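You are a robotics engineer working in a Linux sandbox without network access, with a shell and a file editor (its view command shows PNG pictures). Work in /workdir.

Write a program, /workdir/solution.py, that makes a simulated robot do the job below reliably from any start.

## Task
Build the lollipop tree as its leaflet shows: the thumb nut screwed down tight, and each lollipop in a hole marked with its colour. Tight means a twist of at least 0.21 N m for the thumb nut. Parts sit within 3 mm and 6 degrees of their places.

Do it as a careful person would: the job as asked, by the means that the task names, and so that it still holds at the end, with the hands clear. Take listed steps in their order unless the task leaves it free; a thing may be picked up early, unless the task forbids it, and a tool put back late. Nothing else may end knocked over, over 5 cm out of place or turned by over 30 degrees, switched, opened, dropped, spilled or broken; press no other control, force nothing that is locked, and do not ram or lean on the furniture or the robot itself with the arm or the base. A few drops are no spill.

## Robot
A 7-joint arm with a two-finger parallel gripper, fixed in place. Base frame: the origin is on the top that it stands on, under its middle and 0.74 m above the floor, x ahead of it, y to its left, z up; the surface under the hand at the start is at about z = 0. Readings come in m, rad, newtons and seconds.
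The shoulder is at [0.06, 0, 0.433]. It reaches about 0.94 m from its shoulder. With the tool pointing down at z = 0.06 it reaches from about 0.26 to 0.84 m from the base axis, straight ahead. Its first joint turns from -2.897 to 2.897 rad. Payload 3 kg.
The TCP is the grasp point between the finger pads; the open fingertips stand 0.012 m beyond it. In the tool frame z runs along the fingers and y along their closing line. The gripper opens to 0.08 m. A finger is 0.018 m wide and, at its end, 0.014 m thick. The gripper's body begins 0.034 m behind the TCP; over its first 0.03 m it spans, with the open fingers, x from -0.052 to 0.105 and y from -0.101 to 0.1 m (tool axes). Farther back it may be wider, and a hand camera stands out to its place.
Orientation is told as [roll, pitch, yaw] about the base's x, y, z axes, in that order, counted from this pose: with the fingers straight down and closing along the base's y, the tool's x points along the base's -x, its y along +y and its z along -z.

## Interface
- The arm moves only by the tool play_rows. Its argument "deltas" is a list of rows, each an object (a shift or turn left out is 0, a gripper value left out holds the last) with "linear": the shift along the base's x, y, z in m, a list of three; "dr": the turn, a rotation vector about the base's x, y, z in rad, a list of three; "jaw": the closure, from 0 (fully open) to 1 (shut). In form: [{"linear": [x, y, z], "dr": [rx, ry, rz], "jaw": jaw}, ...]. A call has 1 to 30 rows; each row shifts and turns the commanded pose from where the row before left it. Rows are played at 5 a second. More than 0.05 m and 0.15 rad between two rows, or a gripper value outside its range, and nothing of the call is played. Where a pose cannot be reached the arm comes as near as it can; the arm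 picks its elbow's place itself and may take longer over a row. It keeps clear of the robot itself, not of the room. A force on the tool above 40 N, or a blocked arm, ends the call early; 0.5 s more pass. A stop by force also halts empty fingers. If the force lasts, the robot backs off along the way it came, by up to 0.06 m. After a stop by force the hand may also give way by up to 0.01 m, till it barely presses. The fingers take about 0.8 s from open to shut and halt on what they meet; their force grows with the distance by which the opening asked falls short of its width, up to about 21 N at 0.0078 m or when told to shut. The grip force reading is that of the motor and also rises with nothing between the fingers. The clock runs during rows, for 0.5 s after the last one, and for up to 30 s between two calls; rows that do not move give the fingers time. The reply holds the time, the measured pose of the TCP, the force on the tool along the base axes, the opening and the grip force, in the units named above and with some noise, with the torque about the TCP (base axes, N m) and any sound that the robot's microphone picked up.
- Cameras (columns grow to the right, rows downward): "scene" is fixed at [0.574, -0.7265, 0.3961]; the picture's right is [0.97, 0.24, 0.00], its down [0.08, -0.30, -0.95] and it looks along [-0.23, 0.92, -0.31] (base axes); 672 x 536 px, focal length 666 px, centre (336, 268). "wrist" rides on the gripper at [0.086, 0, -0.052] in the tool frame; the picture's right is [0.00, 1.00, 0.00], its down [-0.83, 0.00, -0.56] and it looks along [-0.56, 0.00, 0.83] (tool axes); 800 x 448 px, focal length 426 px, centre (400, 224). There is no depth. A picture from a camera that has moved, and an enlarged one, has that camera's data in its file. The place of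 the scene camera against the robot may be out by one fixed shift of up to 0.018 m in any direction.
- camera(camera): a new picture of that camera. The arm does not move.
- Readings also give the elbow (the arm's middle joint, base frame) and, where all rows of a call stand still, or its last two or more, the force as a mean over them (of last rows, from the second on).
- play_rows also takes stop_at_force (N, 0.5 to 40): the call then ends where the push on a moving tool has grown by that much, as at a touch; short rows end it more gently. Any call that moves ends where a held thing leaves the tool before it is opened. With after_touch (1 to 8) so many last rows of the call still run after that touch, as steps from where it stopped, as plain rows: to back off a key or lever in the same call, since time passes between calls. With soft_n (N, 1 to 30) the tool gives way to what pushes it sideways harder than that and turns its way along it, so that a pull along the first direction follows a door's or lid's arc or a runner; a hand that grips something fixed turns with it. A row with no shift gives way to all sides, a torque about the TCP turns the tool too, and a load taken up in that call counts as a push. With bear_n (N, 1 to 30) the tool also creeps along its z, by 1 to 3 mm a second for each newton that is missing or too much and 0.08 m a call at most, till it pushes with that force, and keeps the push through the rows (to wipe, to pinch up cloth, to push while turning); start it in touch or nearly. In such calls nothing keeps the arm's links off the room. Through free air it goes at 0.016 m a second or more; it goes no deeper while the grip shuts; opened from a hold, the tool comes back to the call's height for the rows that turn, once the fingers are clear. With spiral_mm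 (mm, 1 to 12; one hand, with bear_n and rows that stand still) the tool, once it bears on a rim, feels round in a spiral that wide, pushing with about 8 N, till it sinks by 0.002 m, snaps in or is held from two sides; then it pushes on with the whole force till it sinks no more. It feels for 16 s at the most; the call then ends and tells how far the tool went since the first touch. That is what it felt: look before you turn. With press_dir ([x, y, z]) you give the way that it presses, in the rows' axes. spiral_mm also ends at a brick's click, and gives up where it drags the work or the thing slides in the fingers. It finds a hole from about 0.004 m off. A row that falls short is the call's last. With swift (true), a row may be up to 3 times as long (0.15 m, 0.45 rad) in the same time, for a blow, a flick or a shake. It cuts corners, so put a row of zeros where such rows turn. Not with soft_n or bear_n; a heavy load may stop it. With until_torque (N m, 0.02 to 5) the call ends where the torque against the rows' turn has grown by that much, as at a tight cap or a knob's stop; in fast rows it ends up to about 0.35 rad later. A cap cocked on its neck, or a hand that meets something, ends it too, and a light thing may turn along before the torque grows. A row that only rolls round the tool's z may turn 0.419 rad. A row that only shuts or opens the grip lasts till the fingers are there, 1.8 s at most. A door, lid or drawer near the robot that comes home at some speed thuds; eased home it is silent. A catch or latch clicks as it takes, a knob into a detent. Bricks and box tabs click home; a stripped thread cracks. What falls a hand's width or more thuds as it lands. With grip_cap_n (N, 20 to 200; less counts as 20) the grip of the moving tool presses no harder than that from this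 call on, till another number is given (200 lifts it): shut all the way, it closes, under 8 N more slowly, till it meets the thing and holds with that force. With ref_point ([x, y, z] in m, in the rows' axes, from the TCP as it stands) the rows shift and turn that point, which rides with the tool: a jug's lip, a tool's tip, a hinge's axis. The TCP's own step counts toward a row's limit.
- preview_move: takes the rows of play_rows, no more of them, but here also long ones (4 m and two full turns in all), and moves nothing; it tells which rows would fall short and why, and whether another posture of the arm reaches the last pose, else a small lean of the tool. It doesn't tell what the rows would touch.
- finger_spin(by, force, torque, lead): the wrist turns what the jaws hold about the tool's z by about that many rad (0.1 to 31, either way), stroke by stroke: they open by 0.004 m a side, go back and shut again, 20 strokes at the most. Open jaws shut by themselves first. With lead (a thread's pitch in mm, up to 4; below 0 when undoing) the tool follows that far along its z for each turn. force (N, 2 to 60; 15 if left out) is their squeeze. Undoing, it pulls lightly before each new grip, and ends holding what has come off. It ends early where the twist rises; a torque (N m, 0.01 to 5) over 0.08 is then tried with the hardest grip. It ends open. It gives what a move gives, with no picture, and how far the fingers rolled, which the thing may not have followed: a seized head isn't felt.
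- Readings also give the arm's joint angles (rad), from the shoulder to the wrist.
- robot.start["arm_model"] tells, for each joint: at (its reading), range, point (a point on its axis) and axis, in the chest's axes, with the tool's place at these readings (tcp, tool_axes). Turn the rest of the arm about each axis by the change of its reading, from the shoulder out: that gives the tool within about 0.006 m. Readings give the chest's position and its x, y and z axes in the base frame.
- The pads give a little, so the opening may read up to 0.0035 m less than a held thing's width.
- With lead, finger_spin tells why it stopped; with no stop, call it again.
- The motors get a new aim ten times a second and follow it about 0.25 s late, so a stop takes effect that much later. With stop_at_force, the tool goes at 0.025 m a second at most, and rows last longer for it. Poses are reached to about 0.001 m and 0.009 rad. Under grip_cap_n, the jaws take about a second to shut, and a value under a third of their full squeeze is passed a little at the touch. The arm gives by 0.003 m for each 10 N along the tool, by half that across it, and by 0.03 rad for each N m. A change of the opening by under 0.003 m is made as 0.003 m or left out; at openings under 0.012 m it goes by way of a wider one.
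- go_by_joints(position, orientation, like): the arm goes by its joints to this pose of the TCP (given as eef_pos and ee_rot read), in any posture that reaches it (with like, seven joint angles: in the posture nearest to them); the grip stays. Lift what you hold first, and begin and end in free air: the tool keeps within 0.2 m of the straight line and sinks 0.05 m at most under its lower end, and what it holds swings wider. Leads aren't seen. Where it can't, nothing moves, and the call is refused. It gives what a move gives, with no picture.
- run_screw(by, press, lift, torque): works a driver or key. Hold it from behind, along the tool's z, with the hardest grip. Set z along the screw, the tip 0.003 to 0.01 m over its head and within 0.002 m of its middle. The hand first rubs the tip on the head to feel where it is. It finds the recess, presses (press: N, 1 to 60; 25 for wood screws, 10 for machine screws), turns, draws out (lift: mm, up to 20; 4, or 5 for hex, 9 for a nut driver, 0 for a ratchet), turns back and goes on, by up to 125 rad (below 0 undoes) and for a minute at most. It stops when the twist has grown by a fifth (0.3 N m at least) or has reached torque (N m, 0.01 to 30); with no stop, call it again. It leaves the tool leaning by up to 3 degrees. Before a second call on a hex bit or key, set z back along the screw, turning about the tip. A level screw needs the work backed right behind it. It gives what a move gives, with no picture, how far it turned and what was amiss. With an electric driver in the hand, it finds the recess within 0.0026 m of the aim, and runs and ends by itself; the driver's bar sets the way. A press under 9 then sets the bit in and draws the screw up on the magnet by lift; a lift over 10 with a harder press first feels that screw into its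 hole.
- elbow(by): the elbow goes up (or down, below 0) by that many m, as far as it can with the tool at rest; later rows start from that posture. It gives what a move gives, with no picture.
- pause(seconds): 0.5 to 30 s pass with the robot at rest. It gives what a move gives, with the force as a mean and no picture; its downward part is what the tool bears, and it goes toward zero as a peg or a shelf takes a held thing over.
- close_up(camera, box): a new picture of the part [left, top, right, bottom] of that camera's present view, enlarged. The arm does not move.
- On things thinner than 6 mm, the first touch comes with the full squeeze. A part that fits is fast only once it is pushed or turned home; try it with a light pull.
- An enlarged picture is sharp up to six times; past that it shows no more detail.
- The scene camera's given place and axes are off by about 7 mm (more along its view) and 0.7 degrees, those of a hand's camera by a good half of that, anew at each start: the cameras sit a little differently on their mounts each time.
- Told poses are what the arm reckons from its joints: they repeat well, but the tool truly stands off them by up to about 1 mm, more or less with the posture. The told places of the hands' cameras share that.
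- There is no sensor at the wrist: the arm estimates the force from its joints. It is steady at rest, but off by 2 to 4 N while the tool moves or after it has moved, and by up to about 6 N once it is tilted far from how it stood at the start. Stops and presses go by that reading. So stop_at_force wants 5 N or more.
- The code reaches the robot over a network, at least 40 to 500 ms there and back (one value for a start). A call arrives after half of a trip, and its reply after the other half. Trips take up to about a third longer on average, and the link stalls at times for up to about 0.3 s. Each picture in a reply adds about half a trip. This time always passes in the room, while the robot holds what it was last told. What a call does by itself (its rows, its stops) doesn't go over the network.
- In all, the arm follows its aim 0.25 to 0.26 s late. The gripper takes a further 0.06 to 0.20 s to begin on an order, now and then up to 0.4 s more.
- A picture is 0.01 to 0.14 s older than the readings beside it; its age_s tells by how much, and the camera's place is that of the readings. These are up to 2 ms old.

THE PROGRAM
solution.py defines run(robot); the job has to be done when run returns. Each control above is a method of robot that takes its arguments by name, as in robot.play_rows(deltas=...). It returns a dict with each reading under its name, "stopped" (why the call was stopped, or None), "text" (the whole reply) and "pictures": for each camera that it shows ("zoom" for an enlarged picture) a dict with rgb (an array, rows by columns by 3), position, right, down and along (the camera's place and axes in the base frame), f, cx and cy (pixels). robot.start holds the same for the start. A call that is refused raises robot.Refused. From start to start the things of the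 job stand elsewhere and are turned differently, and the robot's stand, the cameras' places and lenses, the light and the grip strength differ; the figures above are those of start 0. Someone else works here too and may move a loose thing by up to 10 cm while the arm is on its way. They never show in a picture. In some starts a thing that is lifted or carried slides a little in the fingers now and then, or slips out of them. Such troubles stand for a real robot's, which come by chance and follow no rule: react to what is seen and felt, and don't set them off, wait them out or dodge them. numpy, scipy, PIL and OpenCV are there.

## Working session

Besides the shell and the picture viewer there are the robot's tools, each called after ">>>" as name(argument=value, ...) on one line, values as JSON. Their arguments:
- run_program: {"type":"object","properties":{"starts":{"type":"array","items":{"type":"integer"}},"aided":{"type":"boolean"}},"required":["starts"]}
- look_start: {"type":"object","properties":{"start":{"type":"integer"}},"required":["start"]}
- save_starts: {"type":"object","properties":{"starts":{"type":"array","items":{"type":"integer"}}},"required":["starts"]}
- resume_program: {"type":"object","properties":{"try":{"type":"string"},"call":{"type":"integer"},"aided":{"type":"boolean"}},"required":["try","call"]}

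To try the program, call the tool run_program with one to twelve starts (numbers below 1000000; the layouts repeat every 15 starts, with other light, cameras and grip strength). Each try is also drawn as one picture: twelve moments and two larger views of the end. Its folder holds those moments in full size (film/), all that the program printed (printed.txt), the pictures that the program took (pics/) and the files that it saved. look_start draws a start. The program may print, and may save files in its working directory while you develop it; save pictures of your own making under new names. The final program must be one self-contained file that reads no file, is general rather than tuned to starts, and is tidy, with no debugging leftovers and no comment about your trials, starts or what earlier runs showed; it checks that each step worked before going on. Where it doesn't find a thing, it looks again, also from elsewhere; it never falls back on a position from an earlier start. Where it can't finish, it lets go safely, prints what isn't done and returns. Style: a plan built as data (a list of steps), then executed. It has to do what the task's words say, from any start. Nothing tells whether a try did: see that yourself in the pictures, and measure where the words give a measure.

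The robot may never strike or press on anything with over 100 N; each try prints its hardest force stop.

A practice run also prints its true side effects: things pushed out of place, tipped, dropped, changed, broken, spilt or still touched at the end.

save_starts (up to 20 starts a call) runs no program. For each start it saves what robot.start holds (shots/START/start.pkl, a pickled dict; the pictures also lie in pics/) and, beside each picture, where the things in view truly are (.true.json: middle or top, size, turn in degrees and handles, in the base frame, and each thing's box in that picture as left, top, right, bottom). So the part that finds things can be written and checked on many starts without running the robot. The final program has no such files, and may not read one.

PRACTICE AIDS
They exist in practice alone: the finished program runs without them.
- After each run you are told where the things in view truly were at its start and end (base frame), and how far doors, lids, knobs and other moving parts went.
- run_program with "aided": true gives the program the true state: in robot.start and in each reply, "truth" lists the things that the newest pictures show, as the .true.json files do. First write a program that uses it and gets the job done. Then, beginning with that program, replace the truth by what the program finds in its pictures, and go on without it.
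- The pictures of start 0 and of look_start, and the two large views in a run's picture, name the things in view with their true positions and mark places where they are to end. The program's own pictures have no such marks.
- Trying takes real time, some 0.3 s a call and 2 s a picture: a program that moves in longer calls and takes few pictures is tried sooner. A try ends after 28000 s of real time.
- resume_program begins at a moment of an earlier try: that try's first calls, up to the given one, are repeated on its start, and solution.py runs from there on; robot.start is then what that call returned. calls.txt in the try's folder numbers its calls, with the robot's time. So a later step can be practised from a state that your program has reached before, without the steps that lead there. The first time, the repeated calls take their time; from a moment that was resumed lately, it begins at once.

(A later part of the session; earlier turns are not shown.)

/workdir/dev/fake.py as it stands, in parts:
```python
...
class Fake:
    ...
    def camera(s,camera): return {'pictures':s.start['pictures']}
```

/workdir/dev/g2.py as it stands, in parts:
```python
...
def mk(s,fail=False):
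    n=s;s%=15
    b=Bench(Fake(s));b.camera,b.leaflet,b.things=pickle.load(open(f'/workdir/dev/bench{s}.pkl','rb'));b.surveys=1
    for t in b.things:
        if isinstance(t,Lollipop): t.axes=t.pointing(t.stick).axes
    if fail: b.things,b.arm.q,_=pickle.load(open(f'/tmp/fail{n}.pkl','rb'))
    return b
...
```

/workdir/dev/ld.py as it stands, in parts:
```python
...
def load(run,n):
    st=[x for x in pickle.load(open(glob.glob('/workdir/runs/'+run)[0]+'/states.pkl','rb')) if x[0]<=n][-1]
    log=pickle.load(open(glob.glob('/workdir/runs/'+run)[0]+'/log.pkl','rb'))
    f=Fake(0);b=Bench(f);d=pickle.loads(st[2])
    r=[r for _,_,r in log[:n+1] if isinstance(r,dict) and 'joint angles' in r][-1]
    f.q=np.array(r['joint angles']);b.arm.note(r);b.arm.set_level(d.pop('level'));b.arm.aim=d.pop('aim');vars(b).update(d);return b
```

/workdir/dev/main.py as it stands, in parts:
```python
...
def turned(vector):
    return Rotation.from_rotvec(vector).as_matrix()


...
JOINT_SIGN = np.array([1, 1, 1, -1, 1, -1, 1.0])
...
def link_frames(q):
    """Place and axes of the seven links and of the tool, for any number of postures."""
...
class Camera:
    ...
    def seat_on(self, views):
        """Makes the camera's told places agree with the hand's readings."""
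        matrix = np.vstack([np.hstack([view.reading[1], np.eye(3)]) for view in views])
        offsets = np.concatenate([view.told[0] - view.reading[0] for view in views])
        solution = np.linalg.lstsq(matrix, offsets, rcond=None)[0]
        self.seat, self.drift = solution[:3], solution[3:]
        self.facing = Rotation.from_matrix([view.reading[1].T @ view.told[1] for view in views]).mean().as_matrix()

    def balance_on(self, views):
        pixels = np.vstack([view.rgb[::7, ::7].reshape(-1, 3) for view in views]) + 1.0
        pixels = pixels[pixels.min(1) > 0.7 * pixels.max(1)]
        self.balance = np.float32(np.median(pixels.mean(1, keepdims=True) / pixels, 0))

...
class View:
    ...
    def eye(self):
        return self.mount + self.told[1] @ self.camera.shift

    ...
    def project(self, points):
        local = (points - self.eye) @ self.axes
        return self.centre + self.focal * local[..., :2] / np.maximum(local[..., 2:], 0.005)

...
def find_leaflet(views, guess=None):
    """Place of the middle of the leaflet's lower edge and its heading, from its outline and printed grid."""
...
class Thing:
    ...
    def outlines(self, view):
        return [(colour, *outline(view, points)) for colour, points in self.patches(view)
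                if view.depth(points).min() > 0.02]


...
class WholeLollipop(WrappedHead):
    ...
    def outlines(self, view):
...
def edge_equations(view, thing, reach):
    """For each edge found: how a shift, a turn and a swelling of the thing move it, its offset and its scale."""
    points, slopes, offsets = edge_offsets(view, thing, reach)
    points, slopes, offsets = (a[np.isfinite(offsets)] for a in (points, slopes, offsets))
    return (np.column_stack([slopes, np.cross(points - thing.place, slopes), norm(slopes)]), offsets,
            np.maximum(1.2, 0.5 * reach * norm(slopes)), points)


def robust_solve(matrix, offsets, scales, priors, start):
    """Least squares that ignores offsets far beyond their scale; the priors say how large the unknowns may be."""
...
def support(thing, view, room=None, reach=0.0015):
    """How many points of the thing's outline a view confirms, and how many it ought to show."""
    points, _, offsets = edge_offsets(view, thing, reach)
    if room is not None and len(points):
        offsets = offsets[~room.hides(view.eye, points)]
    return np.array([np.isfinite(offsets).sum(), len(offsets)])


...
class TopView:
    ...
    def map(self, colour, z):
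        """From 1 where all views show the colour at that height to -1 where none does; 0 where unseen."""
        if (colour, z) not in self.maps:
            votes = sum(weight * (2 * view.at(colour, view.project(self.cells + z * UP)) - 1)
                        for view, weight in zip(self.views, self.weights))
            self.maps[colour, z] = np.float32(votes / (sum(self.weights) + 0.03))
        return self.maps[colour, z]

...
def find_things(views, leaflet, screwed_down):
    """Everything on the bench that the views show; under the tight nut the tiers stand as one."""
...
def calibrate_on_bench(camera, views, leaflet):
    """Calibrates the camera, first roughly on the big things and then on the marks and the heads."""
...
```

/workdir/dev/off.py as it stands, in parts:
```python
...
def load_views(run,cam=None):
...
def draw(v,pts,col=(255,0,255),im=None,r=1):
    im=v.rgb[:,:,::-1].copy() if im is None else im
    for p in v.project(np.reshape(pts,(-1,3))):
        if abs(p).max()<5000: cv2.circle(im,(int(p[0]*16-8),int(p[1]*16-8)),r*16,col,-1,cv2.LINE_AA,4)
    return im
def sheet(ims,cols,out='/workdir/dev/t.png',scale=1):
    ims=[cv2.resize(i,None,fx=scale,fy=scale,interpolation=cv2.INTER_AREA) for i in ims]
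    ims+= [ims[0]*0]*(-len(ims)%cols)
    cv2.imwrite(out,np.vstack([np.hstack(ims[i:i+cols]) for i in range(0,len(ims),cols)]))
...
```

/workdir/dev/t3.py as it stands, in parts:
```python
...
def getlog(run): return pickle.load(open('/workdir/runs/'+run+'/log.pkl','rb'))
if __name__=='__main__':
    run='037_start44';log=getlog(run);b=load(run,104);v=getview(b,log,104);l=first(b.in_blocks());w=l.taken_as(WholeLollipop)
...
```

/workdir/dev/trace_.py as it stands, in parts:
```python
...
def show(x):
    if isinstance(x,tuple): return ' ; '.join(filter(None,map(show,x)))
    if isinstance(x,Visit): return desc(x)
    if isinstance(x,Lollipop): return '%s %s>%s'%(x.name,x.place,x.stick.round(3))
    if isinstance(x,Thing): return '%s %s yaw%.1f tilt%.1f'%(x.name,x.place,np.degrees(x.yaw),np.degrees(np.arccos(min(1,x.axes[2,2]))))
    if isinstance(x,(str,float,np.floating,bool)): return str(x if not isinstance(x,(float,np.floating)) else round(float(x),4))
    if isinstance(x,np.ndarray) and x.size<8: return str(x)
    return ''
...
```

```bash
cd /workdir/dev; export OMP_NUM_THREADS=1 OPENBLAS_NUM_THREADS=1; cat > c2.py <<'E'
from off import *
import main as M, trace_ as T
np.set_printoptions(precision=4,suppress=True,linewidth=200)
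run=sys.argv[1];cam,V=load_views(run)
V=[v for v in V if 0<v.n and v.kind=='wrist'][:11];print([v.n for v in V])
cam.balance_on(V[:5]);lf=find_leaflet(V[:5])
cal=M.calibrate
def c(camera,things,views,reaches):
    for t,f in things: print('   ',T.show(t),f,[int(support(t,v,reach=.003)[0]) for v in views])
    for r in reaches:
        pass
    cal(camera,things,views,reaches)
    print('shift',camera.shift*1e3,'turn',Rotation.from_matrix(camera.turn).as_rotvec()*1e3,'lev %.1f'%(camera.level*1e3))
M.calibrate=c
lf=calibrate_on_bench(cam,V,lf)
th=find_things(V,lf,False)
for t in th: print(T.show(t))
if len(sys.argv)>2:
    lf=calibrate_on_bench(cam,V,lf)
    th=find_things(V,lf,False)
    for t in th: print(T.show(t))
ims=[]
for v in V[3:]:
    im=v.rgb[:,:,::-1].copy()
    for t in th:
        for _,p,_ in t.outlines(v): draw(v,p,im=im)
    ims.append(im)
sheet(ims,2,scale=.9)
E
python3 c2.py 041_start109 2
```

```text
[4, 6, 8, 10, 12, 16, 19, 21, 23, 25, 28]
    foot [ 0.3835 -0.0583  0.    ] yaw-134.4 tilt0.0 (0, 1) [2, 0, 56, 23, 15, 0, 0, 42, 0, 0, 76]
    wide block [ 0.2512 -0.2807  0.    ] yaw-134.5 tilt0.0 (0, 1, 5) [2, 16, 0, 4, 24, 0, 0, 20, 31, 33, 21]
    long block [0.6274 0.0652 0.    ] yaw36.0 tilt0.0 (0, 1, 5) [0, 7, 39, 30, 0, 39, 32, 9, 0, 0, 0]
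shift [ 5.3456 -4.6296 -4.6289] turn [ -7.6154 -14.7342  -5.0075] lev -2.4
    large tier [ 0.4732  0.1519 -0.0035] yaw-53.5 tilt0.2 (0, 1, 5) [0, 0, 192, 192, 107, 192, 81, 36, 0, 0, 26]
    small tier [ 0.2127 -0.0872  0.    ] yaw-134.2 tilt0.0 (0, 1, 5) [92, 0, 0, 96, 86, 0, 0, 51, 12, 8, 68]
    green [ 0.6401 -0.0576  0.0129]>[0. 0. 1.] (0, 1) [0, 14, 20, 13, 0, 20, 30, 23, 0, 0, 24]
    green [ 0.0773 -0.1585  0.0224]>[0. 0. 1.] (0, 1, 2) [28, 0, 0, 30, 29, 0, 0, 0, 29, 18, 0]
    green [ 0.1382 -0.1897  0.0216]>[0. 0. 1.] (0, 1, 2) [29, 0, 0, 30, 29, 0, 0, 0, 29, 15, 2]
    green [0.2668 0.0345 0.0129]>[0. 0. 1.] (0, 1) [0, 0, 14, 29, 29, 0, 0, 22, 0, 0, 15]
    red [0.3218 0.098  0.0129]>[0. 0. 1.] (0, 1) [0, 0, 29, 29, 30, 14, 8, 18, 0, 0, 17]
    red [ 0.3135 -0.1411  0.0129]>[0. 0. 1.] (0, 1) [29, 0, 0, 28, 29, 0, 0, 24, 0, 0, 16]
    red [ 0.7903 -0.0403  0.0129]>[0. 0. 1.] (0, 1) [0, 29, 28, 29, 0, 1, 7, 0, 0, 0, 0]
    red [ 0.0686 -0.3508  0.0255]>[0. 0. 1.] (0, 1, 2) [30, 0, 0, 0, 30, 0, 0, 0, 29, 12, 0]
    yellow [ 0.4751 -0.1947  0.0129]>[0. 0. 1.] (0, 1) [29, 30, 29, 0, 0, 0, 0, 20, 0, 0, 16]
    yellow [ 0.4492 -0.2435  0.0129]>[0. 0. 1.] (0, 1) [29, 30, 21, 0, 16, 0, 0, 18, 0, 0, 14]
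    yellow [ 0.5354 -0.1409  0.0129]>[0. 0. 1.] (0, 1) [0, 29, 29, 30, 0, 0, 0, 17, 0, 0, 7]
    yellow [ 0.8098 -0.0131  0.0129]>[0. 0. 1.] (0, 1) [0, 28, 29, 29, 0, 3, 5, 0, 0, 0, 0]
shift [ 0.0448 -1.3291 -2.6235] turn [-1.092  -5.7398 -2.7762] lev -3.5
foot [ 0.3819 -0.0641  0.    ] yaw-135.2 tilt0.0
large tier [ 0.4728  0.1519 -0.0052] yaw-53.4 tilt0.3
small tier [ 0.2138 -0.0877  0.    ] yaw-134.2 tilt0.0
wide block [ 0.2481 -0.2843  0.    ] yaw-134.8 tilt0.0
long block [0.626 0.06  0.   ] yaw36.0 tilt0.0
green [ 0.6382 -0.0571  0.0129]>[ 0.56   0.823 -0.095]
green [ 0.0776 -0.1597  0.0201]>[-0.936 -0.322 -0.14 ]
green [ 0.1376 -0.1908  0.0182]>[-0.385 -0.901 -0.201]
green [0.2674 0.0337 0.0129]>[ 0.217 -0.976 -0.017]
red [0.3218 0.0968 0.0129]>[-0.387 -0.913 -0.129]
red [ 0.3137 -0.1411  0.0129]>[ 0.681 -0.72  -0.136]
red [ 0.0688 -0.3504  0.0237]>[ 0.761 -0.644 -0.081]
red [ 0.7879 -0.0399  0.0129]>[-0.939 -0.333 -0.082]
yellow [ 0.4746 -0.1949  0.0129]>[ 0.982  0.13  -0.138]
yellow [ 0.4492 -0.244   0.0129]>[-0.871  0.473 -0.137]
yellow [ 0.535  -0.1415  0.0129]>[-0.472  0.871 -0.138]
yellow [ 0.8065 -0.0125  0.0129]>[ 0.626 -0.768 -0.138]
nut [ 0.3897 -0.487   0.    ] yaw0.0 tilt0.0
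    foot [ 0.3819 -0.0641  0.    ] yaw-135.2 tilt0.0 (0, 1) [20, 0, 55, 75, 76, 0, 0, 60, 0, 0, 35]
    wide block [ 0.2481 -0.2843  0.    ] yaw-134.8 tilt0.0 (0, 1, 5) [39, 16, 0, 10, 38, 0, 0, 15, 23, 0, 14]
    long block [0.626 0.06  0.   ] yaw36.0 tilt0.0 (0, 1, 5) [0, 34, 39, 37, 0, 30, 31, 10, 0, 0, 0]
shift [ 5.5102 -5.5025 -5.4613] turn [-10.1109 -15.2046  -4.9595] lev -3.4
    large tier [ 0.4734  0.152  -0.0038] yaw-53.5 tilt0.4 (0, 1, 5) [0, 0, 192, 191, 107, 192, 77, 42, 0, 0, 25]
    small tier [ 0.2129 -0.0872  0.    ] yaw-134.2 tilt0.0 (0, 1, 5) [92, 0, 0, 96, 85, 0, 0, 52, 16, 11, 66]
    green [ 0.6353 -0.0618  0.0129]>[0. 0. 1.] (0, 1) [0, 30, 29, 29, 0, 10, 12, 17, 0, 0, 6]
    green [ 0.077  -0.1584  0.0221]>[0. 0. 1.] (0, 1, 2) [28, 0, 0, 30, 29, 0, 0, 0, 29, 18, 0]
    green [ 0.1379 -0.1896  0.0213]>[0. 0. 1.] (0, 1, 2) [29, 0, 0, 30, 29, 0, 0, 0, 30, 15, 1]
    green [0.2669 0.0345 0.0129]>[0. 0. 1.] (0, 1) [0, 0, 14, 29, 29, 0, 0, 24, 0, 0, 14]
    red [0.3219 0.0979 0.0129]>[0. 0. 1.] (0, 1) [0, 0, 29, 30, 30, 12, 7, 18, 0, 0, 14]
    red [ 0.3138 -0.1411  0.0129]>[0. 0. 1.] (0, 1) [29, 0, 0, 29, 30, 0, 0, 26, 0, 0, 16]
    red [ 0.0684 -0.3508  0.0255]>[0. 0. 1.] (0, 1, 2) [30, 0, 0, 0, 30, 0, 0, 0, 29, 12, 0]
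    red [ 0.7901 -0.0406  0.0129]>[0. 0. 1.] (0, 1) [0, 29, 29, 29, 0, 1, 7, 0, 0, 0, 0]
    yellow [ 0.475  -0.1946  0.0129]>[0. 0. 1.] (0, 1) [29, 30, 29, 0, 0, 0, 0, 21, 0, 0, 16]
    yellow [ 0.4491 -0.2434  0.0129]>[0. 0. 1.] (0, 1) [29, 30, 21, 0, 17, 0, 0, 19, 0, 0, 14]
    yellow [ 0.5354 -0.141   0.0129]>[0. 0. 1.] (0, 1) [0, 29, 29, 30, 0, 0, 0, 18, 0, 0, 5]
    yellow [ 0.8096 -0.0133  0.0129]>[0. 0. 1.] (0, 1) [0, 29, 30, 29, 0, 3, 5, 0, 0, 0, 0]
shift [ 0.1344 -1.3669 -2.7858] turn [-1.3459 -5.9846 -2.6378] lev -3.8
foot [ 0.382  -0.0641  0.    ] yaw-135.1 tilt0.0
large tier [ 0.4729  0.1519 -0.0053] yaw-53.4 tilt0.3
small tier [ 0.2139 -0.0876  0.    ] yaw-134.2 tilt0.0
wide block [ 0.2481 -0.2842  0.    ] yaw-134.8 tilt0.0
long block [0.626  0.0599 0.    ] yaw36.0 tilt0.0
green [ 0.6383 -0.0571  0.0129]>[ 0.561  0.821 -0.103]
green [ 0.0775 -0.1596  0.0198]>[-0.936 -0.325 -0.136]
green [ 0.1375 -0.1908  0.0179]>[-0.384 -0.901 -0.2  ]
green [0.2675 0.0337 0.0129]>[ 0.216 -0.976 -0.019]
red [0.3219 0.0968 0.0129]>[-0.388 -0.912 -0.13 ]
red [ 0.3138 -0.1411  0.0129]>[ 0.681 -0.72  -0.136]
red [ 0.0687 -0.3504  0.0234]>[ 0.761 -0.644 -0.081]
red [ 0.7877 -0.04    0.0129]>[-0.938 -0.333 -0.091]
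yellow [ 0.4746 -0.1949  0.0129]>[ 0.982  0.129 -0.137]
yellow [ 0.4492 -0.244   0.0129]>[-0.87   0.475 -0.133]
yellow [ 0.5349 -0.1415  0.0129]>[-0.472  0.871 -0.138]
yellow [ 0.8064 -0.0127  0.0129]>[ 0.626 -0.768 -0.138]
nut [ 0.3896 -0.4868  0.    ] yaw0.0 tilt0.0
```

View /workdir/dev/t.png

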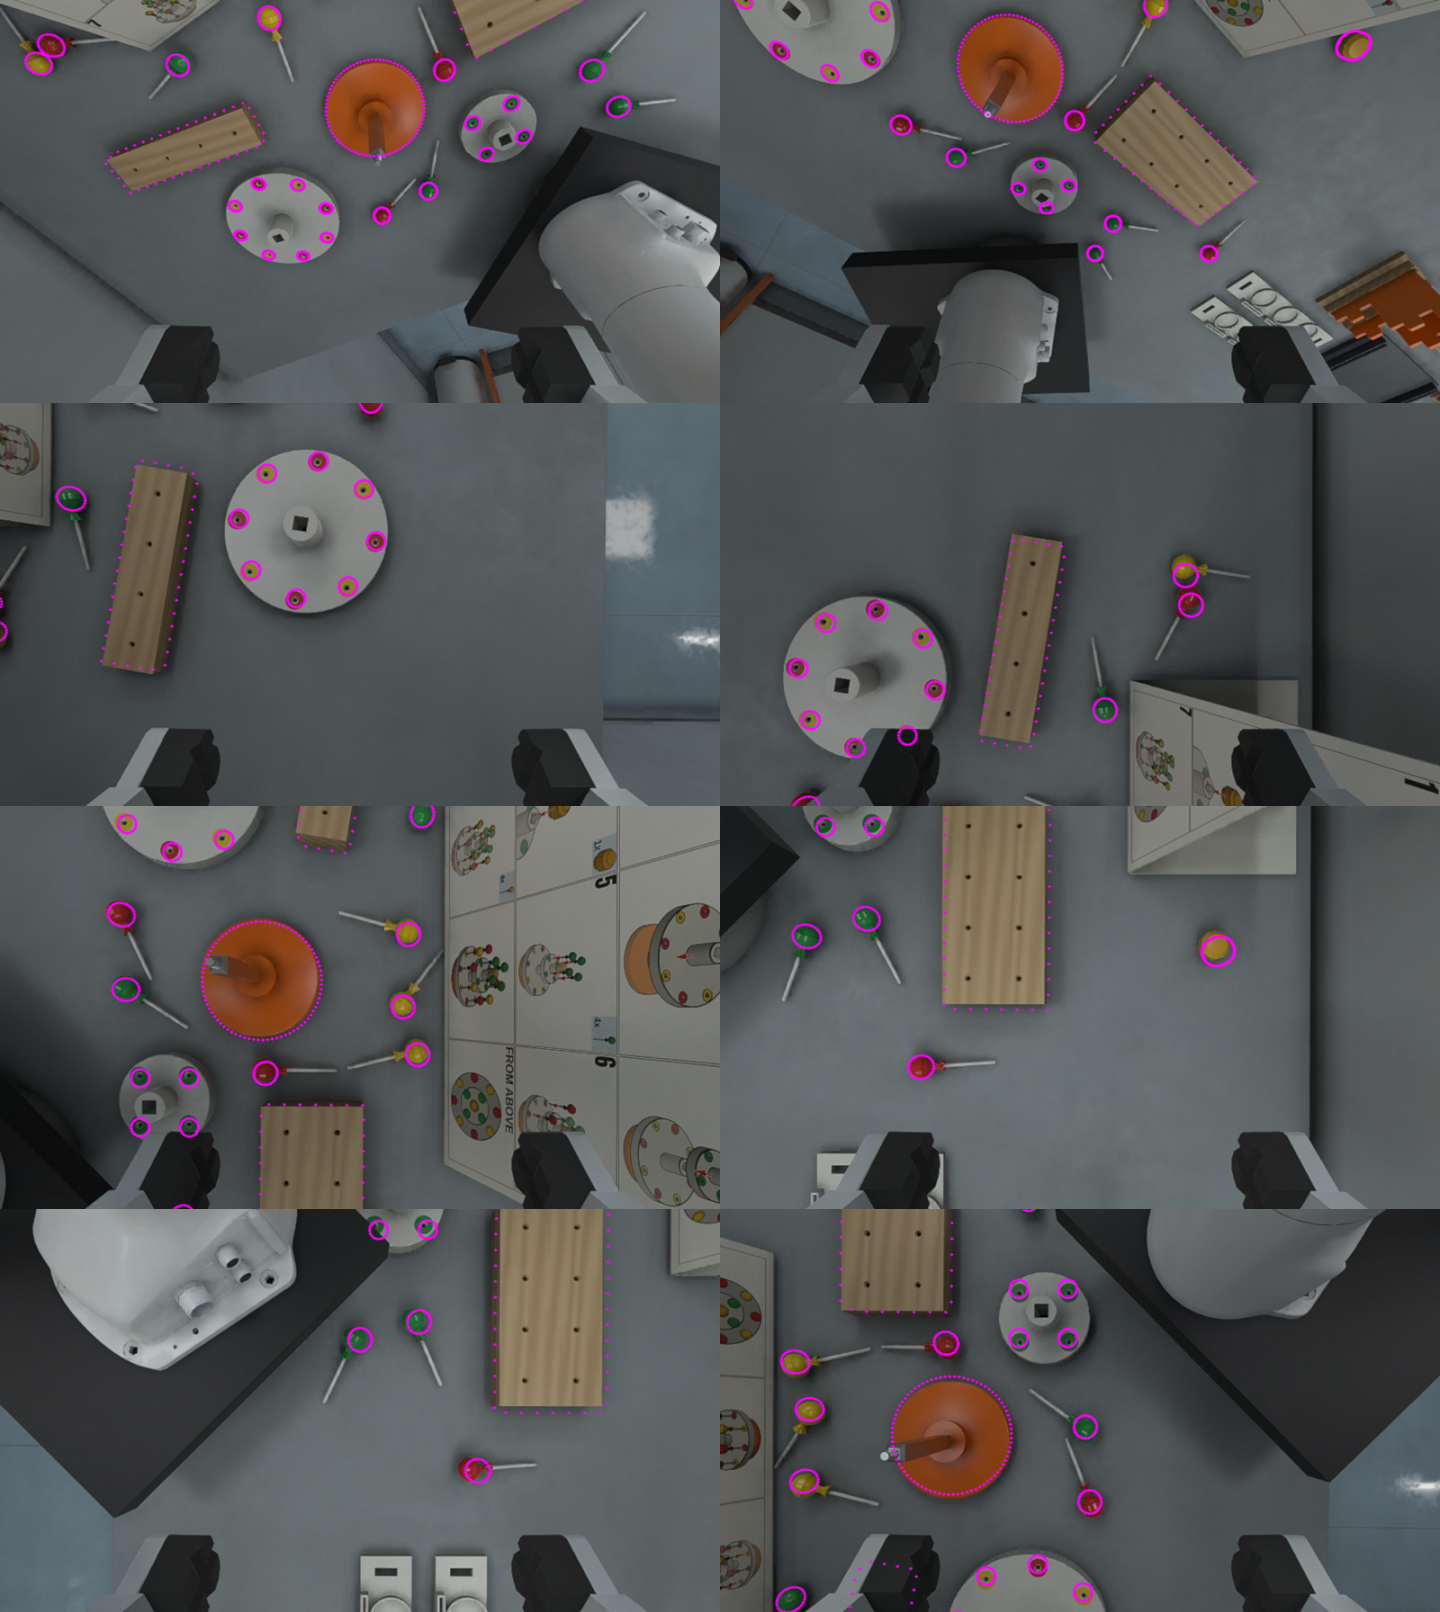

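```bash
cd /workdir/dev; export OMP_NUM_THREADS=1 OPENBLAS_NUM_THREADS=1; cat > c3.py <<'E'
from off import *
import main as M, trace_ as T, json
np.set_printoptions(precision=4,suppress=True,linewidth=200)
run=sys.argv[1];cam,V=load_views(run)
L=pickle.load(open(f'/workdir/runs/{run}/log.pkl','rb'))
for v in V[:12]:
    p=L[v.n][2]['pictures']['wrist']
    print(v.n,v.q.round(2),'age',p.get('age_s'),'told-reading',((v.told[0]-v.reading[0])@v.reading[1]*1e3).round(1),(Rotation.from_matrix((v.reading[1].T@v.told[1]).T@(V[0].reading[1].T@V[0].told[1])).as_rotvec()*1e3).round(1),v.focal,v.centre)
w=pickle.load(open('world4.pkl','rb'));print(type(w))
_,_,th=pickle.load(open('bench4.pkl','rb'))
for t in th: print(T.show(t))
E
python3 c3.py 041_start109; cat ../runs/041_start109/pics/005_wrist.json; ls ../runs/041_start109/pics | head -30 | tr '\n' ' '
```

```text
0 [ 0.43 -0.23 -0.85  2.59 -0.27  0.73 -0.2 ] age 0.033 told-reading [ 87.    0.5 -51.1] [0. 0. 0.] 426.5 [400. 224.]
4 [ 0.32 -0.6  -0.63  2.46 -0.38  1.21  1.91] age 0.026 told-reading [ 86.6  -0.8 -51.1] [-1.1 -0.2  0.1] 426.5 [400. 224.]
6 [ 0.33 -0.6  -0.64  2.47 -0.38  1.21  0.64] age 0.025 told-reading [ 87.4   0.1 -51.3] [ 0.7 -1.1 -0.3] 426.5 [400. 224.]
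8 [ 0.36 -0.62 -0.66  2.47 -0.4   1.22 -0.61] age 0.038 told-reading [ 86.5   0.8 -51. ] [ 1.   1.3 -1.4] 426.5 [400. 224.]
10 [ 0.37 -0.62 -0.67  2.47 -0.4   1.22 -1.9 ] age 0.025 told-reading [ 85.3   0.4 -51.1] [-0.7  2.2 -0.6] 426.5 [400. 224.]
12 [ 0.37 -0.63 -0.67  2.47 -0.41  1.22 -3.14] age 0.028 told-reading [ 85.5  -0.5 -50.9] [-0.8  1.9 -1.1] 426.5 [400. 224.]
16 [ 0.9   0.45 -0.35  1.66 -0.    1.64 -0.26] age 0.047 told-reading [ 86.    0.7 -50.9] [ 1.2 -0.6 -0. ] 426.5 [400. 224.]
19 [-0.34  0.18  0.34  2.19  0.84  0.5   1.64] age 0.04 told-reading [ 85.8  -1.1 -51. ] [ 0.3 -0.5  3.2] 426.5 [400. 224.]
21 [-0.41 -0.33 -0.28  2.69  0.71  0.84  1.16] age 0.029 told-reading [ 85.8  -0.5 -51.3] [2.5 2.4 0.1] 426.5 [400. 224.]
23 [-1.42  0.11 -0.01  2.15  0.48  1.31  0.69] age 0.029 told-reading [ 85.9  -1.1 -50.9] [0.3 0.7 0.3] 426.5 [400. 224.]
25 [-1.77 -0.45 -0.22  2.72  0.14  1.42  0.35] age 0.049 told-reading [ 85.7  -0.2 -51.2] [-1.2  3.   1.5] 426.5 [400. 224.]
28 [ 0.24 -0.54  0.17  2.79 -0.16  1.43 -0.37] age 0.051 told-reading [ 86.    0.9 -51.1] [ 2.4 -0.2 -1.4] 426.5 [400. 224.]
<class 'tuple'>
foot [ 0.3859 -0.0599  0.    ] yaw-135.1 tilt0.0
large tier [0.4767 0.1536 0.    ] yaw-53.7 tilt0.0
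small tier [ 0.2171 -0.083   0.    ] yaw-134.1 tilt0.0
wide block [ 0.2515 -0.279   0.    ] yaw-134.9 tilt0.0
long block [0.6303 0.0631 0.    ] yaw35.8 tilt0.0
red [ 0.3167 -0.1363  0.0129]>[ 0.681 -0.719 -0.137]
red [0.3256 0.1022 0.0129]>[-0.389 -0.911 -0.137]
red [ 0.0644 -0.3483  0.0129]>[ 0.732 -0.667 -0.138]
red [ 0.7945 -0.0374  0.0129]>[-0.945 -0.316 -0.087]
yellow [ 0.4518 -0.241   0.0129]>[-0.863  0.487 -0.137]
yellow [ 0.5389 -0.1387  0.0129]>[-0.466  0.874 -0.138]
yellow [ 0.4773 -0.1919  0.0129]>[ 0.981  0.127 -0.146]
yellow [ 0.8141 -0.0092  0.0129]>[ 0.61  -0.782 -0.128]
green [ 0.6392 -0.0591  0.0129]>[ 0.57   0.811 -0.133]
green [ 0.0769 -0.1546  0.0129]>[-0.936 -0.324 -0.136]
green [ 0.1378 -0.186   0.0129]>[-0.341 -0.93  -0.137]
green [0.2712 0.0387 0.0129]>[ 0.172 -0.976 -0.131]
nut [ 0.3914 -0.482   0.    ] yaw0.0 tilt0.0
{"position": [0.4616, -0.0764, 0.509], "right": [0.9153, -0.4027, 0.0005], "down": [-0.3308, -0.7513, 0.5711], "along": [-0.2296, -0.5229, -0.8209], "f": 426.5, "cx": 400.0, "cy": 224.0, "age_s": 0.026}000_scene.json 000_scene.png 000_wrist.json 000_wrist.png 005_wrist.json 005_wrist.png 007_wrist.json 007_wrist.png 010_wrist.json 010_wrist.png 012_wrist.json 012_wrist.png 015_wrist.json 015_wrist.png 020_wrist.json 020_wrist.png 024_wrist.json 024_wrist.png 026_wrist.json 026_wrist.png 029_wrist.json 029_wrist.png 032_wrist.json 032_wrist.png 036_wrist.json 036_wrist.png 040_wrist.json 040_wrist.png 041_zoom.json 041_zoom.png 
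```

```bash
cd /workdir/dev; export OMP_NUM_THREADS=1 OPENBLAS_NUM_THREADS=1; cat > c4.py <<'E'
from off import *
import main as M, trace_ as T, json
np.set_printoptions(precision=1,suppress=True,linewidth=200)
run=sys.argv[1];cam,V=load_views(run);s=int(run.split('start')[1])%15
V=[v for v in V if 0<v.n and v.kind=='wrist'][:int(sys.argv[2])]
cam.seat_on(V[:11])
_,_,th=pickle.load(open(f'bench{s}.pkl','rb'))
for v in V:
    cam.shift,cam.turn,cam.level=np.zeros(3),np.eye(3),0.
    tot=np.zeros(6)
    for reach in (0.02,0.012,0.008,0.005,0.003,0.002,0.0015):
        eq=[]
        for t in th:
            m,o,sc,p=edge_equations(v,t,reach);sl=m[:,:3]
            eq.append((np.column_stack([-sl@v.told[1],-np.cross(p-v.eye,sl)@v.told[1]]),o,sc))
        A,o,sc=map(np.concatenate,zip(*eq))
        ch=robust_solve(A,o,sc,[.01]*3+[.02]*3,np.zeros(6))
        cam.shift,cam.turn=cam.shift+ch[:3],turned(ch[3:])@cam.turn
    tr=Rotation.from_matrix(cam.turn).as_rotvec()
    print(v.n,'n',len(o),'rms %.2f'%np.sqrt(np.mean(o**2)),'cam shift',cam.shift*1e3,'turn',tr*1e3,' world shift',v.told[1]@cam.shift*1e3,'turn',v.told[1]@tr*1e3)
E
python3 c4.py 041_start109 11;python3 c4.py 041_start94 11
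```

```text
4 n 421 rms 0.56 cam shift [-1.3 -1.5 -1.9] turn [ 9.7 -3.7  2.8]  world shift [-0.3  2.7  0.7] turn [ 9.5 -2.6 -4.4]
6 n 321 rms 0.57 cam shift [ 0.  -2.5 -0.9] turn [-0.8 -0.5  5.9]  world shift [-2.   1.7 -0.7] turn [ 1.7 -2.6 -5.2]
8 n 496 rms 0.49 cam shift [-1.6 -3.3  0.6] turn [-9.1 -2.8  2.8]  world shift [-1.2 -2.7 -2.3] turn [ 4.2 -8.2 -3.9]
10 n 679 rms 0.53 cam shift [-0.2 -2.  -0.3] turn [ -4.2 -14.5  -4.4]  world shift [ 0.7 -1.7 -0.8] turn [  7.9 -12.8  -4.4]
12 n 595 rms 0.53 cam shift [-1.5  0.1 -1. ] turn [  9.5 -12.5  -3.4]  world shift [0.6 1.5 0.8] turn [ 11.6 -10.3  -4.2]
16 n 281 rms 0.40 cam shift [-2.3 -0.6 -1.3] turn [-4.2 -1.9  3.5]  world shift [ 1.2 -2.   1.3] turn [ 1.6 -4.3 -3.5]
19 n 280 rms 0.49 cam shift [ 0.9  1.6 -3. ] turn [3.6 0.1 7.5]  world shift [-0.5 -1.8  3. ] turn [ 2.6 -2.6 -7.5]
21 n 436 rms 0.54 cam shift [-0.2  0.3 -0.9] turn [ 4.6 -2.1  6.9]  world shift [-0.4 -0.   0.9] turn [ 4.8 -1.7 -6.9]
23 n 264 rms 0.46 cam shift [-2.3 -0.7 -2. ] turn [-2.1  2.   6. ]  world shift [-1.2  2.1  2. ] turn [-2.9  0.  -6. ]
25 n 159 rms 0.53 cam shift [-0.1 -2.4 -0.7] turn [-3.8 -1.2  5.6]  world shift [1.6 1.8 0.7] turn [-1.9  3.6 -5.6]
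28 n 474 rms 0.56 cam shift [-1.2 -1.6  0.3] turn [-5.  -4.5  2.7]  world shift [-0.2 -1.9 -0.3] turn [ 0.4 -6.7 -2.6]
4 n 800 rms 0.58 cam shift [-1.3  1.9 -1.8] turn [-9.4 -6.9 -3.2]  world shift [-1.3 -0.7  2.5] turn [-10.2   6.4  -1.2]
6 n 450 rms 0.52 cam shift [-1.4  2.1 -1.1] turn [-6.6 -7.9 -3.6]  world shift [ 0.8 -1.5  2.1] turn [-9.7 -4.9 -1.5]
8 n 202 rms 0.39 cam shift [-1.9  6.6  0.6] turn [ 3.8 -6.  -2.4]  world shift [4.4 4.2 3.2] turn [-6.4 -3.7 -1.4]
10 n 168 rms 0.39 cam shift [-1.5  1.9 -2.7] turn [-7.6 -5.1 -0.9]  world shift [1.  1.1 3.3] turn [ 8.8  1.8 -2.2]
12 n 538 rms 0.61 cam shift [-2.   1.5 -1.9] turn [-9.4 -4.5 -0.2]  world shift [-1.   1.8  2.4] turn [-0.5 10.2 -2.4]
16 n 269 rms 0.48 cam shift [-2.9  3.6 -2.2] turn [-4.1 -2.8 -1.8]  world shift [4.5 0.6 2.2] turn [ 1.  -4.9  1.8]
19 n 269 rms 0.65 cam shift [-1.3 -0.2 -1.7] turn [-14.5  -6.2  -2. ]  world shift [-0.8  1.   1.8] turn [-6.3 14.5  2.1]
21 n 435 rms 0.54 cam shift [-1.3  3.2 -0.8] turn [-6.7 -6.1 -2. ]  world shift [-3.2 -1.4  0.8] turn [-0.7  9.   2. ]
23 n 264 rms 0.50 cam shift [-2.8  2.9 -1.8] turn [-8.  -2.6 -2.3]  world shift [-4.  -0.2  1.8] turn [-4.1  7.4  2.4]
25 n 160 rms 0.57 cam shift [-0.2  4.6 -2.3] turn [-3.8 -8.5 -2. ]  world shift [-3.3 -3.2  2.3] turn [3.1 8.7 2. ]
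28 n 473 rms 0.54 cam shift [-2.8  2.7 -1.7] turn [-4.6 -4.2 -2.7]  world shift [3.9 0.1 1.7] turn [ 0.4 -6.2  2.7]
```

```bash
cd /workdir/dev; export OMP_NUM_THREADS=1 OPENBLAS_NUM_THREADS=1; cat > c5.py <<'E'
from off import *
import main as M, trace_ as T, json
np.set_printoptions(precision=1,suppress=True,linewidth=250)
def solve(run):
    cam,V=load_views(run);s=int(run.split('start')[1])%15
    V=[v for v in V if 0<v.n and v.kind=='wrist'][:11]
    cam.seat_on(V)
    _,_,th=pickle.load(open(f'bench{s}.pkl','rb'))
    told=[v.told for v in V];W=np.zeros((len(V),6));G=np.zeros(7)
    for reach in (0.02,0.012,0.008,0.005,0.003,0.002,0.0015):
        eq=[]
        for j,v in enumerate(V):
          for t in th:
            m,o,sc,p=edge_equations(v,t,reach);sl=m[:,:3];B=np.zeros((len(o),7+6*len(V)));cr=np.cross(p-v.eye,sl)
            B[:,:3]=-sl@v.told[1];B[:,3:6]=-cr@v.told[1];B[:,6]=-sl[:,2];B[:,7+6*j:10+6*j]=-sl;B[:,10+6*j:13+6*j]=-cr
            eq.append((B,o,sc))
        A,o,sc=map(np.concatenate,zip(*eq))
        x=robust_solve(A,o,sc,[.005]*3+[.01]*3+[.002]+([.0003]*3+[.003]*3)*len(V),np.concatenate([G,W.ravel()]))
        G,W=x[:7],x[7:].reshape(-1,6)
        cam.shift,cam.turn,cam.level=G[:3],turned(G[3:6]),G[6]
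        for v,t,w in zip(V,told,W): v.told=t[0]+w[:3],turned(w[3:])@t[1]
    print(run,G*1e3,' '.join('(%.0f %.0f %.0f)'%tuple(w[3:]*1e3) for w in W),flush=True)
    return G,W,[v.q for v in V]
if __name__=='__main__':
    out={}
    for d in sorted(glob.glob('/workdir/runs/0[3-9]*/log.pkl')):
        run=d.split('/')[3]
        if int(run[:3])>=37: out[run]=solve(run)
    pickle.dump(out,open('/tmp/cal.pkl','wb'))
E
python3 c5.py
```

```text
037_start14 [ 1.  -0.5 -5.3 -4.   8.7  1.8 -1.5] (-0 0 -0) (-0 -1 0) (-0 -0 1) (-1 -1 0) (-0 0 0) (2 -1 0) (1 -0 -2) (0 -0 -0) (-0 0 0) (0 0 0) (2 0 0)
037_start29 [-1.7 -2.9 -2.1  1.  -4.3  5.4 -0.7] (-1 -0 -1) (-1 0 -1) (-1 -1 0) (-1 -1 0) (-1 -0 0) (-1 0 0) (-2 1 -0) (-2 0 -0) (-1 2 -0) (-2 2 0) (-1 -0 -0)
037_start44 [ 2.4 -1.8 -6.4 -5.4  1.3 10.9 -1.7] (-3 4 0) (-3 2 -1) (-2 1 -1) (-2 1 -0) (-2 2 -0) (-4 2 1) (-4 2 0) (-4 2 -0) (-3 4 -1) (-2 2 -1) (-3 1 0)
037_start59 [ 0.1 -3.8 -2.8  4.7  0.9 -8.  -0.5] (-2 -1 -1) (-2 -0 -1) (-3 -1 1) (-3 -1 1) (-2 -1 -1) (-3 -1 1) (-2 1 1) (-2 -1 0) (-1 0 -0) (-1 -1 -0) (-2 -1 0)
037_start74 [ 0.7 -2.9  7.6 -2.1 -4.1  6.9 -1. ] (0 2 -1) (0 2 -1) (-0 1 0) (-0 -0 1) (1 1 -1) (-2 3 0) (-3 3 0) (-1 2 0) (0 3 0) (-0 1 -1) (1 0 0)
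037_start89 [ 0.8  1.4  6.2  3.   0.1  8.5 -2.1] (-1 3 -2) (-2 3 -1) (-2 1 -0) (-2 0 -0) (-0 0 -0) (-3 -1 -0) (-4 1 -0) (-3 2 0) (-2 2 -0) (-2 -1 -1) (-2 0 -0)
039_start62 [ 2.4  5.4  1.5  1.8  4.7  4.7 -2.4] (2 3 -1) (1 2 0) (0 1 1) (2 1 -1) (2 2 -0) (-0 2 -0) (0 1 -1) (1 0 -0) (-1 2 -1) (0 2 -0) (3 2 -0)
039_start63 [ 2.3 -4.8  3.5  2.1  3.3  6.2 -0.6] (-2 1 0) (-3 1 -2) (-1 -0 0) (-1 -0 -0) (-0 1 0) (-1 -2 0) (-3 -2 -1) (-1 0 1) (-2 1 0) (1 2 -0) (-1 -1 -1)
039_start65 [-0.2 -2.8  1.3 -2.6  0.7  1.2  0.1] (0 -3 0) (0 -2 0) (-0 -1 -0) (-1 -1 -0) (-0 -2 -0) (-1 -2 1) (0 -1 -1) (0 -1 0) (1 -1 0) (0 -2 0) (-0 -1 -0)
039_start67 [-2.9  1.9 -0.7 -6.9  1.6  5.4 -1.5] (-1 2 -0) (-1 2 -1) (-1 1 -0) (-0 -0 -1) (-0 2 -0) (-2 0 -1) (-1 1 -1) (-1 1 -1) (1 2 0) (-1 0 1) (-1 1 0)
039_start68 [-0.2  2.1 -6.  -0.8  5.5  4.6 -1.1] (-1 2 -0) (-2 2 -1) (-2 0 -1) (-1 1 -0) (-0 1 -1) (-0 1 1) (-1 0 -0) (-2 1 -0) (-1 2 -0) (-1 0 0) (-1 2 -1)
039_start70 [-2.1 -1.3  3.1  1.  -2.9  1.9 -3. ] (1 -1 -0) (0 -2 0) (2 -1 -1) (1 -0 -0) (0 -0 -0) (2 0 0) (0 -1 1) (-0 -1 0) (-1 -1 -0) (-1 -1 -1) (2 -0 0)
039_start71 [-1.6 -1.1  1.8  1.2 -2.2  1.6 -1.1] (1 1 0) (-1 2 -1) (-1 1 -1) (-1 1 -0) (1 -0 0) (-0 1 -1) (-1 0 -1) (-2 2 0) (-2 1 1) (-1 1 0) (-2 0 -0)
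040_start76 [ 3.5  2.3  2.3 -2.9 -1.9 -6.1  0.7] (-0 -2 -1) (2 -1 1) (1 0 1) (-1 0 1) (-2 -1 0) (4 -3 0) (3 -1 -1) (1 -3 -2) (0 -1 0) (2 -2 0) (0 -2 -1)
040_start79 [-0.3 -0.2 -4.4  0.9  1.1 -3.9 -1.6] (-2 -2 -0) (-1 -2 0) (-0 -2 1) (-1 -0 -0) (-1 -2 -1) (-2 -1 0) (-0 -2 1) (-1 -1 -0) (-1 -1 1) (0 -0 -1) (-1 -2 -1)
040_start81 [ 4.3 -1.5 -3.2  9.8 -0.9 -8.4  1.5] (-6 -1 -1) (-6 -3 3) (-2 -2 1) (-2 1 0) (-5 2 0) (-2 -4 1) (1 -2 1) (-1 -3 2) (-1 -2 1) (-2 -4 1) (-6 -3 -0)
040_start83 [ -0.2   0.4 -10.5  -0.2   0.2   4.1  -2.4] (-0 3 2) (-5 2 -3) (-4 0 -1) (-1 2 -0) (0 3 -1) (-1 0 -1) (-2 -1 -0) (-2 -0 0) (-4 1 -0) (-3 2 0) (-3 3 -1)
040_start84 [ 0.9 -4.3  2.  -2.9 -5.8 -3.7 -1.8] (1 -0 -1) (2 -3 -3) (-0 -1 1) (-1 -2 1) (1 -2 0) (-1 -0 -1) (-1 0 -0) (-0 0 0) (0 0 0) (1 -1 1) (0 -2 1)
040_start87 [ 2.1 -1.2  4.3  1.9  5.4  2.1 -0.7] (2 -2 -1) (3 -2 -0) (0 -1 2) (1 -1 0) (2 -2 -0) (1 0 -0) (2 1 -1) (1 0 -1) (2 -1 -1) (2 -2 1) (2 0 0)
041_start103 [ 0.1  2.7  2.4 -0.9 -3.   0.5 -3.3] (-0 2 -0) (2 1 -1) (4 1 0) (4 3 -0) (2 4 -1) (2 5 1) (6 5 1) (3 5 -1) (2 1 -1) (1 2 1) (2 5 0)
041_start109 [-0.6 -0.9 -1.8 -0.1 -4.4  3.  -0.9] (9 -3 0) (5 -3 -0) (2 -6 1) (7 -11 1) (11 -8 1) (3 -3 0) (-5 -3 -4) (0 -4 -4) (-4 -1 -3) (-3 -2 -2) (2 -3 0)
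041_start119 [ 1.7 -0.6 -0.6  1.3 -2.1 -1.3 -2. ] (1 -1 -1) (1 -1 -0) (1 -2 0) (2 -2 -0) (2 -1 0) (1 -1 1) (0 -1 -1) (1 -1 -0) (1 0 0) (1 -2 -1) (2 -1 -0)
041_start90 [-1.  -1.4  2.5  6.4 -6.5 -3.9 -1.9] (-2 1 -2) (-1 1 0) (0 2 0) (-1 2 1) (-2 2 0) (0 -1 1) (-2 2 -1) (-1 2 0) (-0 3 0) (-1 2 1) (-1 3 1)
041_start94 [-2.   2.8 -2.7 -7.  -5.  -1.9 -1.1] (-2 2 0) (-2 1 0) (-1 0 -0) (-2 1 -1) (-2 1 -1) (-1 1 0) (-1 1 0) (-1 0 0) (-2 0 1) (-0 -0 -1) (-2 1 1)
041_start99 [-4.5 -0.2  5.5  4.8  3.5  0.1 -2.2] (-1 3 -1) (-2 3 1) (-1 2 1) (0 3 0) (-0 4 0) (-2 1 -1) (-1 2 -1) (-1 2 0) (1 3 -0) (1 3 -0) (-0 4 0)
```

```bash
cd /workdir/dev; export OMP_NUM_THREADS=1 OPENBLAS_NUM_THREADS=1; cat > c6.py <<'E'
from off import *
import main as M, trace_ as T, json
np.set_printoptions(precision=1,suppress=True,linewidth=250)
def solve(run,jp=.004,lens=0.):
    cam,V=load_views(run);s=int(run.split('start')[1])%15
    V=[v for v in V if 0<v.n and v.kind=='wrist'][:11]
    cam.seat_on(V)
    _,_,th=pickle.load(open(f'bench{s}.pkl','rb'))
    told=[v.told for v in V];W=np.zeros((len(V),6));G=np.zeros(16+3);f0=V[0].focal
    Js=[]
    for v in V:
        fr=link_frames(v.q);h=np.stack([a[:,2] for _,a in fr[:7]])*JOINT_SIGN[:,None]
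        Js.append(np.hstack([np.cross(h,v.told[0]-np.array([p for p,_ in fr[:7]])),h]).T)
    for reach in (0.02,0.012,0.008,0.005,0.003,0.002,0.0015):
        eq=[]
        for j,v in enumerate(V):
          for t in th:
            m,o,sc,p=edge_equations(v,t,reach);sl=m[:,:3];B=np.zeros((len(o),19+6*len(V)));cr=np.cross(p-v.eye,sl)
            B[:,:3]=-sl@v.told[1];B[:,3:6]=-cr@v.told[1];B[:,6:9]=-sl;B[:,9:16]=-np.hstack([sl,cr])@Js[j];B[:,19+6*j:22+6*j]=-sl;B[:,22+6*j:25+6*j]=-cr
            loc=(p-v.eye)@v.axes;n=(sl@v.axes)[:,:2]*loc[:,2:]/v.focal;px=v.project(p)-v.centre
            B[:,16]=(n*px).sum(1);B[:,17:19]=n*v.focal
            eq.append((B,o,sc))
        A,o,sc=map(np.concatenate,zip(*eq))
        x=robust_solve(A,o,sc,[.005]*3+[.01]*3+[.002]*3+[jp]*7+[lens+1e-7]*3+([.0002]*3+[.001]*3)*len(V),np.concatenate([G,W.ravel()]))
        G,W=x[:19],x[19:].reshape(-1,6)
        cam.shift,cam.turn=G[:3],turned(G[3:6])
        for v,t,w,J in zip(V,told,W,Js):
            w=w+J@G[9:16];v.told=t[0]+w[:3]+G[6:9],turned(w[3:])@t[1];v.focal=f0*(1+G[16]);v.centre=np.array([400,224])+f0*G[17:19]
    print(run,G[:6]*1e3,G[6:9]*1e3,G[9:16]*1e3,G[16:]*1e3,'rms view %.2f'%(np.sqrt((W[:,3:]**2).mean())*1e3),'rms px %.3f n %d'%(np.sqrt(np.mean(np.minimum(o**2,2))),len(o)),flush=True)
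    return G,W,[v.q for v in V]
if __name__=='__main__':
    for run in sys.argv[1:]:
        solve(run,1e-7);solve(run,.006);solve(run,1e-7,.01);solve(run,.006,.01)
E
python3 c6.py 041_start109 040_start81 041_start103 041_start94 040_start76
```

```text
041_start109 [-0.3 -0.1 -3.1  0.  -5.2  2.9] [ 1.3  0.4 -2.5] [-0. -0. -0. -0.  0. -0.  0.] [ 0. -0.  0.] rms view 3.53 rms px 0.530 n 4408
041_start109 [-0.9 -1.  -1.6  1.6 -5.2 -2.2] [ 0.7  0.4 -1. ] [-3.7 -6.8 -0.1  5.5  3.9 -5.7  0.2] [-0. -0.  0.] rms view 0.39 rms px 0.508 n 4406
041_start109 [-0.7  1.1 -6.5 -2.3 -5.1  2.9] [ 1.4  0.4 -3.9] [-0. -0. -0. -0.  0. -0.  0.] [ 3.8 -0.6  4.4] rms view 3.48 rms px 0.527 n 4405
041_start109 [-1.  -0.8 -0.6  1.6 -5.2 -2.3] [ 0.7  0.4 -0.9] [-3.4 -6.8 -0.4  5.4  3.8 -5.7  0.2] [-2.  -0.1  0.4] rms view 0.39 rms px 0.507 n 4405
040_start81 [ 4.6 -1.2 -4.5  8.8 -0.  -8.7] [ 1.7 -1.3  0.2] [ 0. -0.  0. -0. -0. -0. -0.] [ 0. -0.  0.] rms view 1.54 rms px 0.540 n 4174
040_start81 [ 5.  -1.6 -3.8  9.2 -0.6 -4.5] [ 1.  -0.8  0.6] [ 1.8 -2.   0.3  1.  -2.3 -2.4 -0.7] [-0. -0.  0.] rms view 0.51 rms px 0.537 n 4176
040_start81 [ 4.3 -0.9 -5.5  8.3 -0.  -8.7] [ 1.7 -1.3 -0.2] [ 0. -0.  0. -0. -0. -0. -0.] [ 1.2 -0.6  1. ] rms view 1.48 rms px 0.541 n 4176
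040_start81 [ 5.  -1.6 -3.6  9.3 -0.6 -4.5] [ 1.  -0.8  0.6] [ 1.8 -2.   0.3  1.1 -2.3 -2.5 -0.7] [-0.3 -0.1 -0.1] rms view 0.51 rms px 0.537 n 4176
041_start103 [ 0.2  2.7  4.   0.2 -3.4  0.5] [-1.   1.9 -1.5] [ 0.  0.  0.  0. -0.  0.  0.] [-0. -0. -0.] rms view 1.03 rms px 0.667 n 4180
041_start103 [ 0.3  2.4  3.9 -1.1 -4.   2.6] [-1.1  1.5 -1.9] [ 5.   3.1 -3.  -3.9 -2.2  2.5  1.1] [-0.  0. -0.] rms view 0.70 rms px 0.667 n 4179
041_start103 [-0.4  1.5  6.5  1.3 -3.7  0.6] [-0.9  1.9 -0.7] [ 0.  0.  0.  0. -0.  0.  0.] [-3.6 -1.5 -3.4] rms view 0.89 rms px 0.667 n 4173
041_start103 [ 0.1  1.8  5.8 -0.  -4.1  2.4] [-0.8  1.7 -1.5] [ 5.1  1.9 -3.4 -2.8 -2.3  2.6  1.1] [-3.  -0.6 -2.2] rms view 0.63 rms px 0.666 n 4177
041_start94 [-2.1  2.6 -2.7 -7.4 -5.  -2. ] [ 0.1 -0.3 -1. ] [-0.  0.  0.  0. -0.  0.  0.] [-0.  0.  0.] rms view 0.81 rms px 0.537 n 4027
041_start94 [-2.1  2.8 -3.1 -7.6 -4.5 -2.3] [ 0.3 -0.1 -1.2] [-1.7  1.   1.4 -0.5 -0.2  1.   0.3] [-0.  0.  0.] rms view 0.64 rms px 0.536 n 4027
041_start94 [-1.9  2.7 -1.3 -7.3 -5.  -2. ] [ 0.1 -0.4 -0.8] [-0.  0.  0.  0. -0.  0.  0.] [-2.7  0.4  0.3] rms view 0.77 rms px 0.538 n 4028
041_start94 [-1.9  3.2 -2.3 -7.9 -4.4 -2.3] [ 0.3 -0.1 -1.3] [-1.7  0.8  1.3 -0.6 -0.2  1.2  0.3] [-2.   0.5  1. ] rms view 0.64 rms px 0.536 n 4027
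040_start76 [ 3.3  2.4  1.1 -3.  -1.4 -6. ] [ 0.4  1.3 -0.6] [-0. -0. -0. -0.  0. -0. -0.] [0. 0. 0.] rms view 0.88 rms px 0.482 n 4275
040_start76 [ 3.3  2.2  1.6 -2.5 -1.4 -5.9] [ 0.3  1.6 -0.6] [-1.4 -2.   0.6  0.6  0.4 -1.1 -1. ] [ 0.  0. -0.] rms view 0.40 rms px 0.482 n 4279
040_start76 [ 3.6  2.5  0.3 -3.3 -1.3 -6. ] [ 0.3  1.2 -0.9] [-0. -0. -0. -0.  0. -0. -0.] [1.1 0.7 0.4] rms view 0.87 rms px 0.483 n 4277
040_start76 [ 3.5  2.1  0.9 -2.6 -1.3 -6. ] [ 0.3  1.6 -0.8] [-1.6 -1.9  0.7  0.6  0.5 -1.1 -1. ] [1.2 0.5 0. ] rms view 0.42 rms px 0.482 n 4280
```

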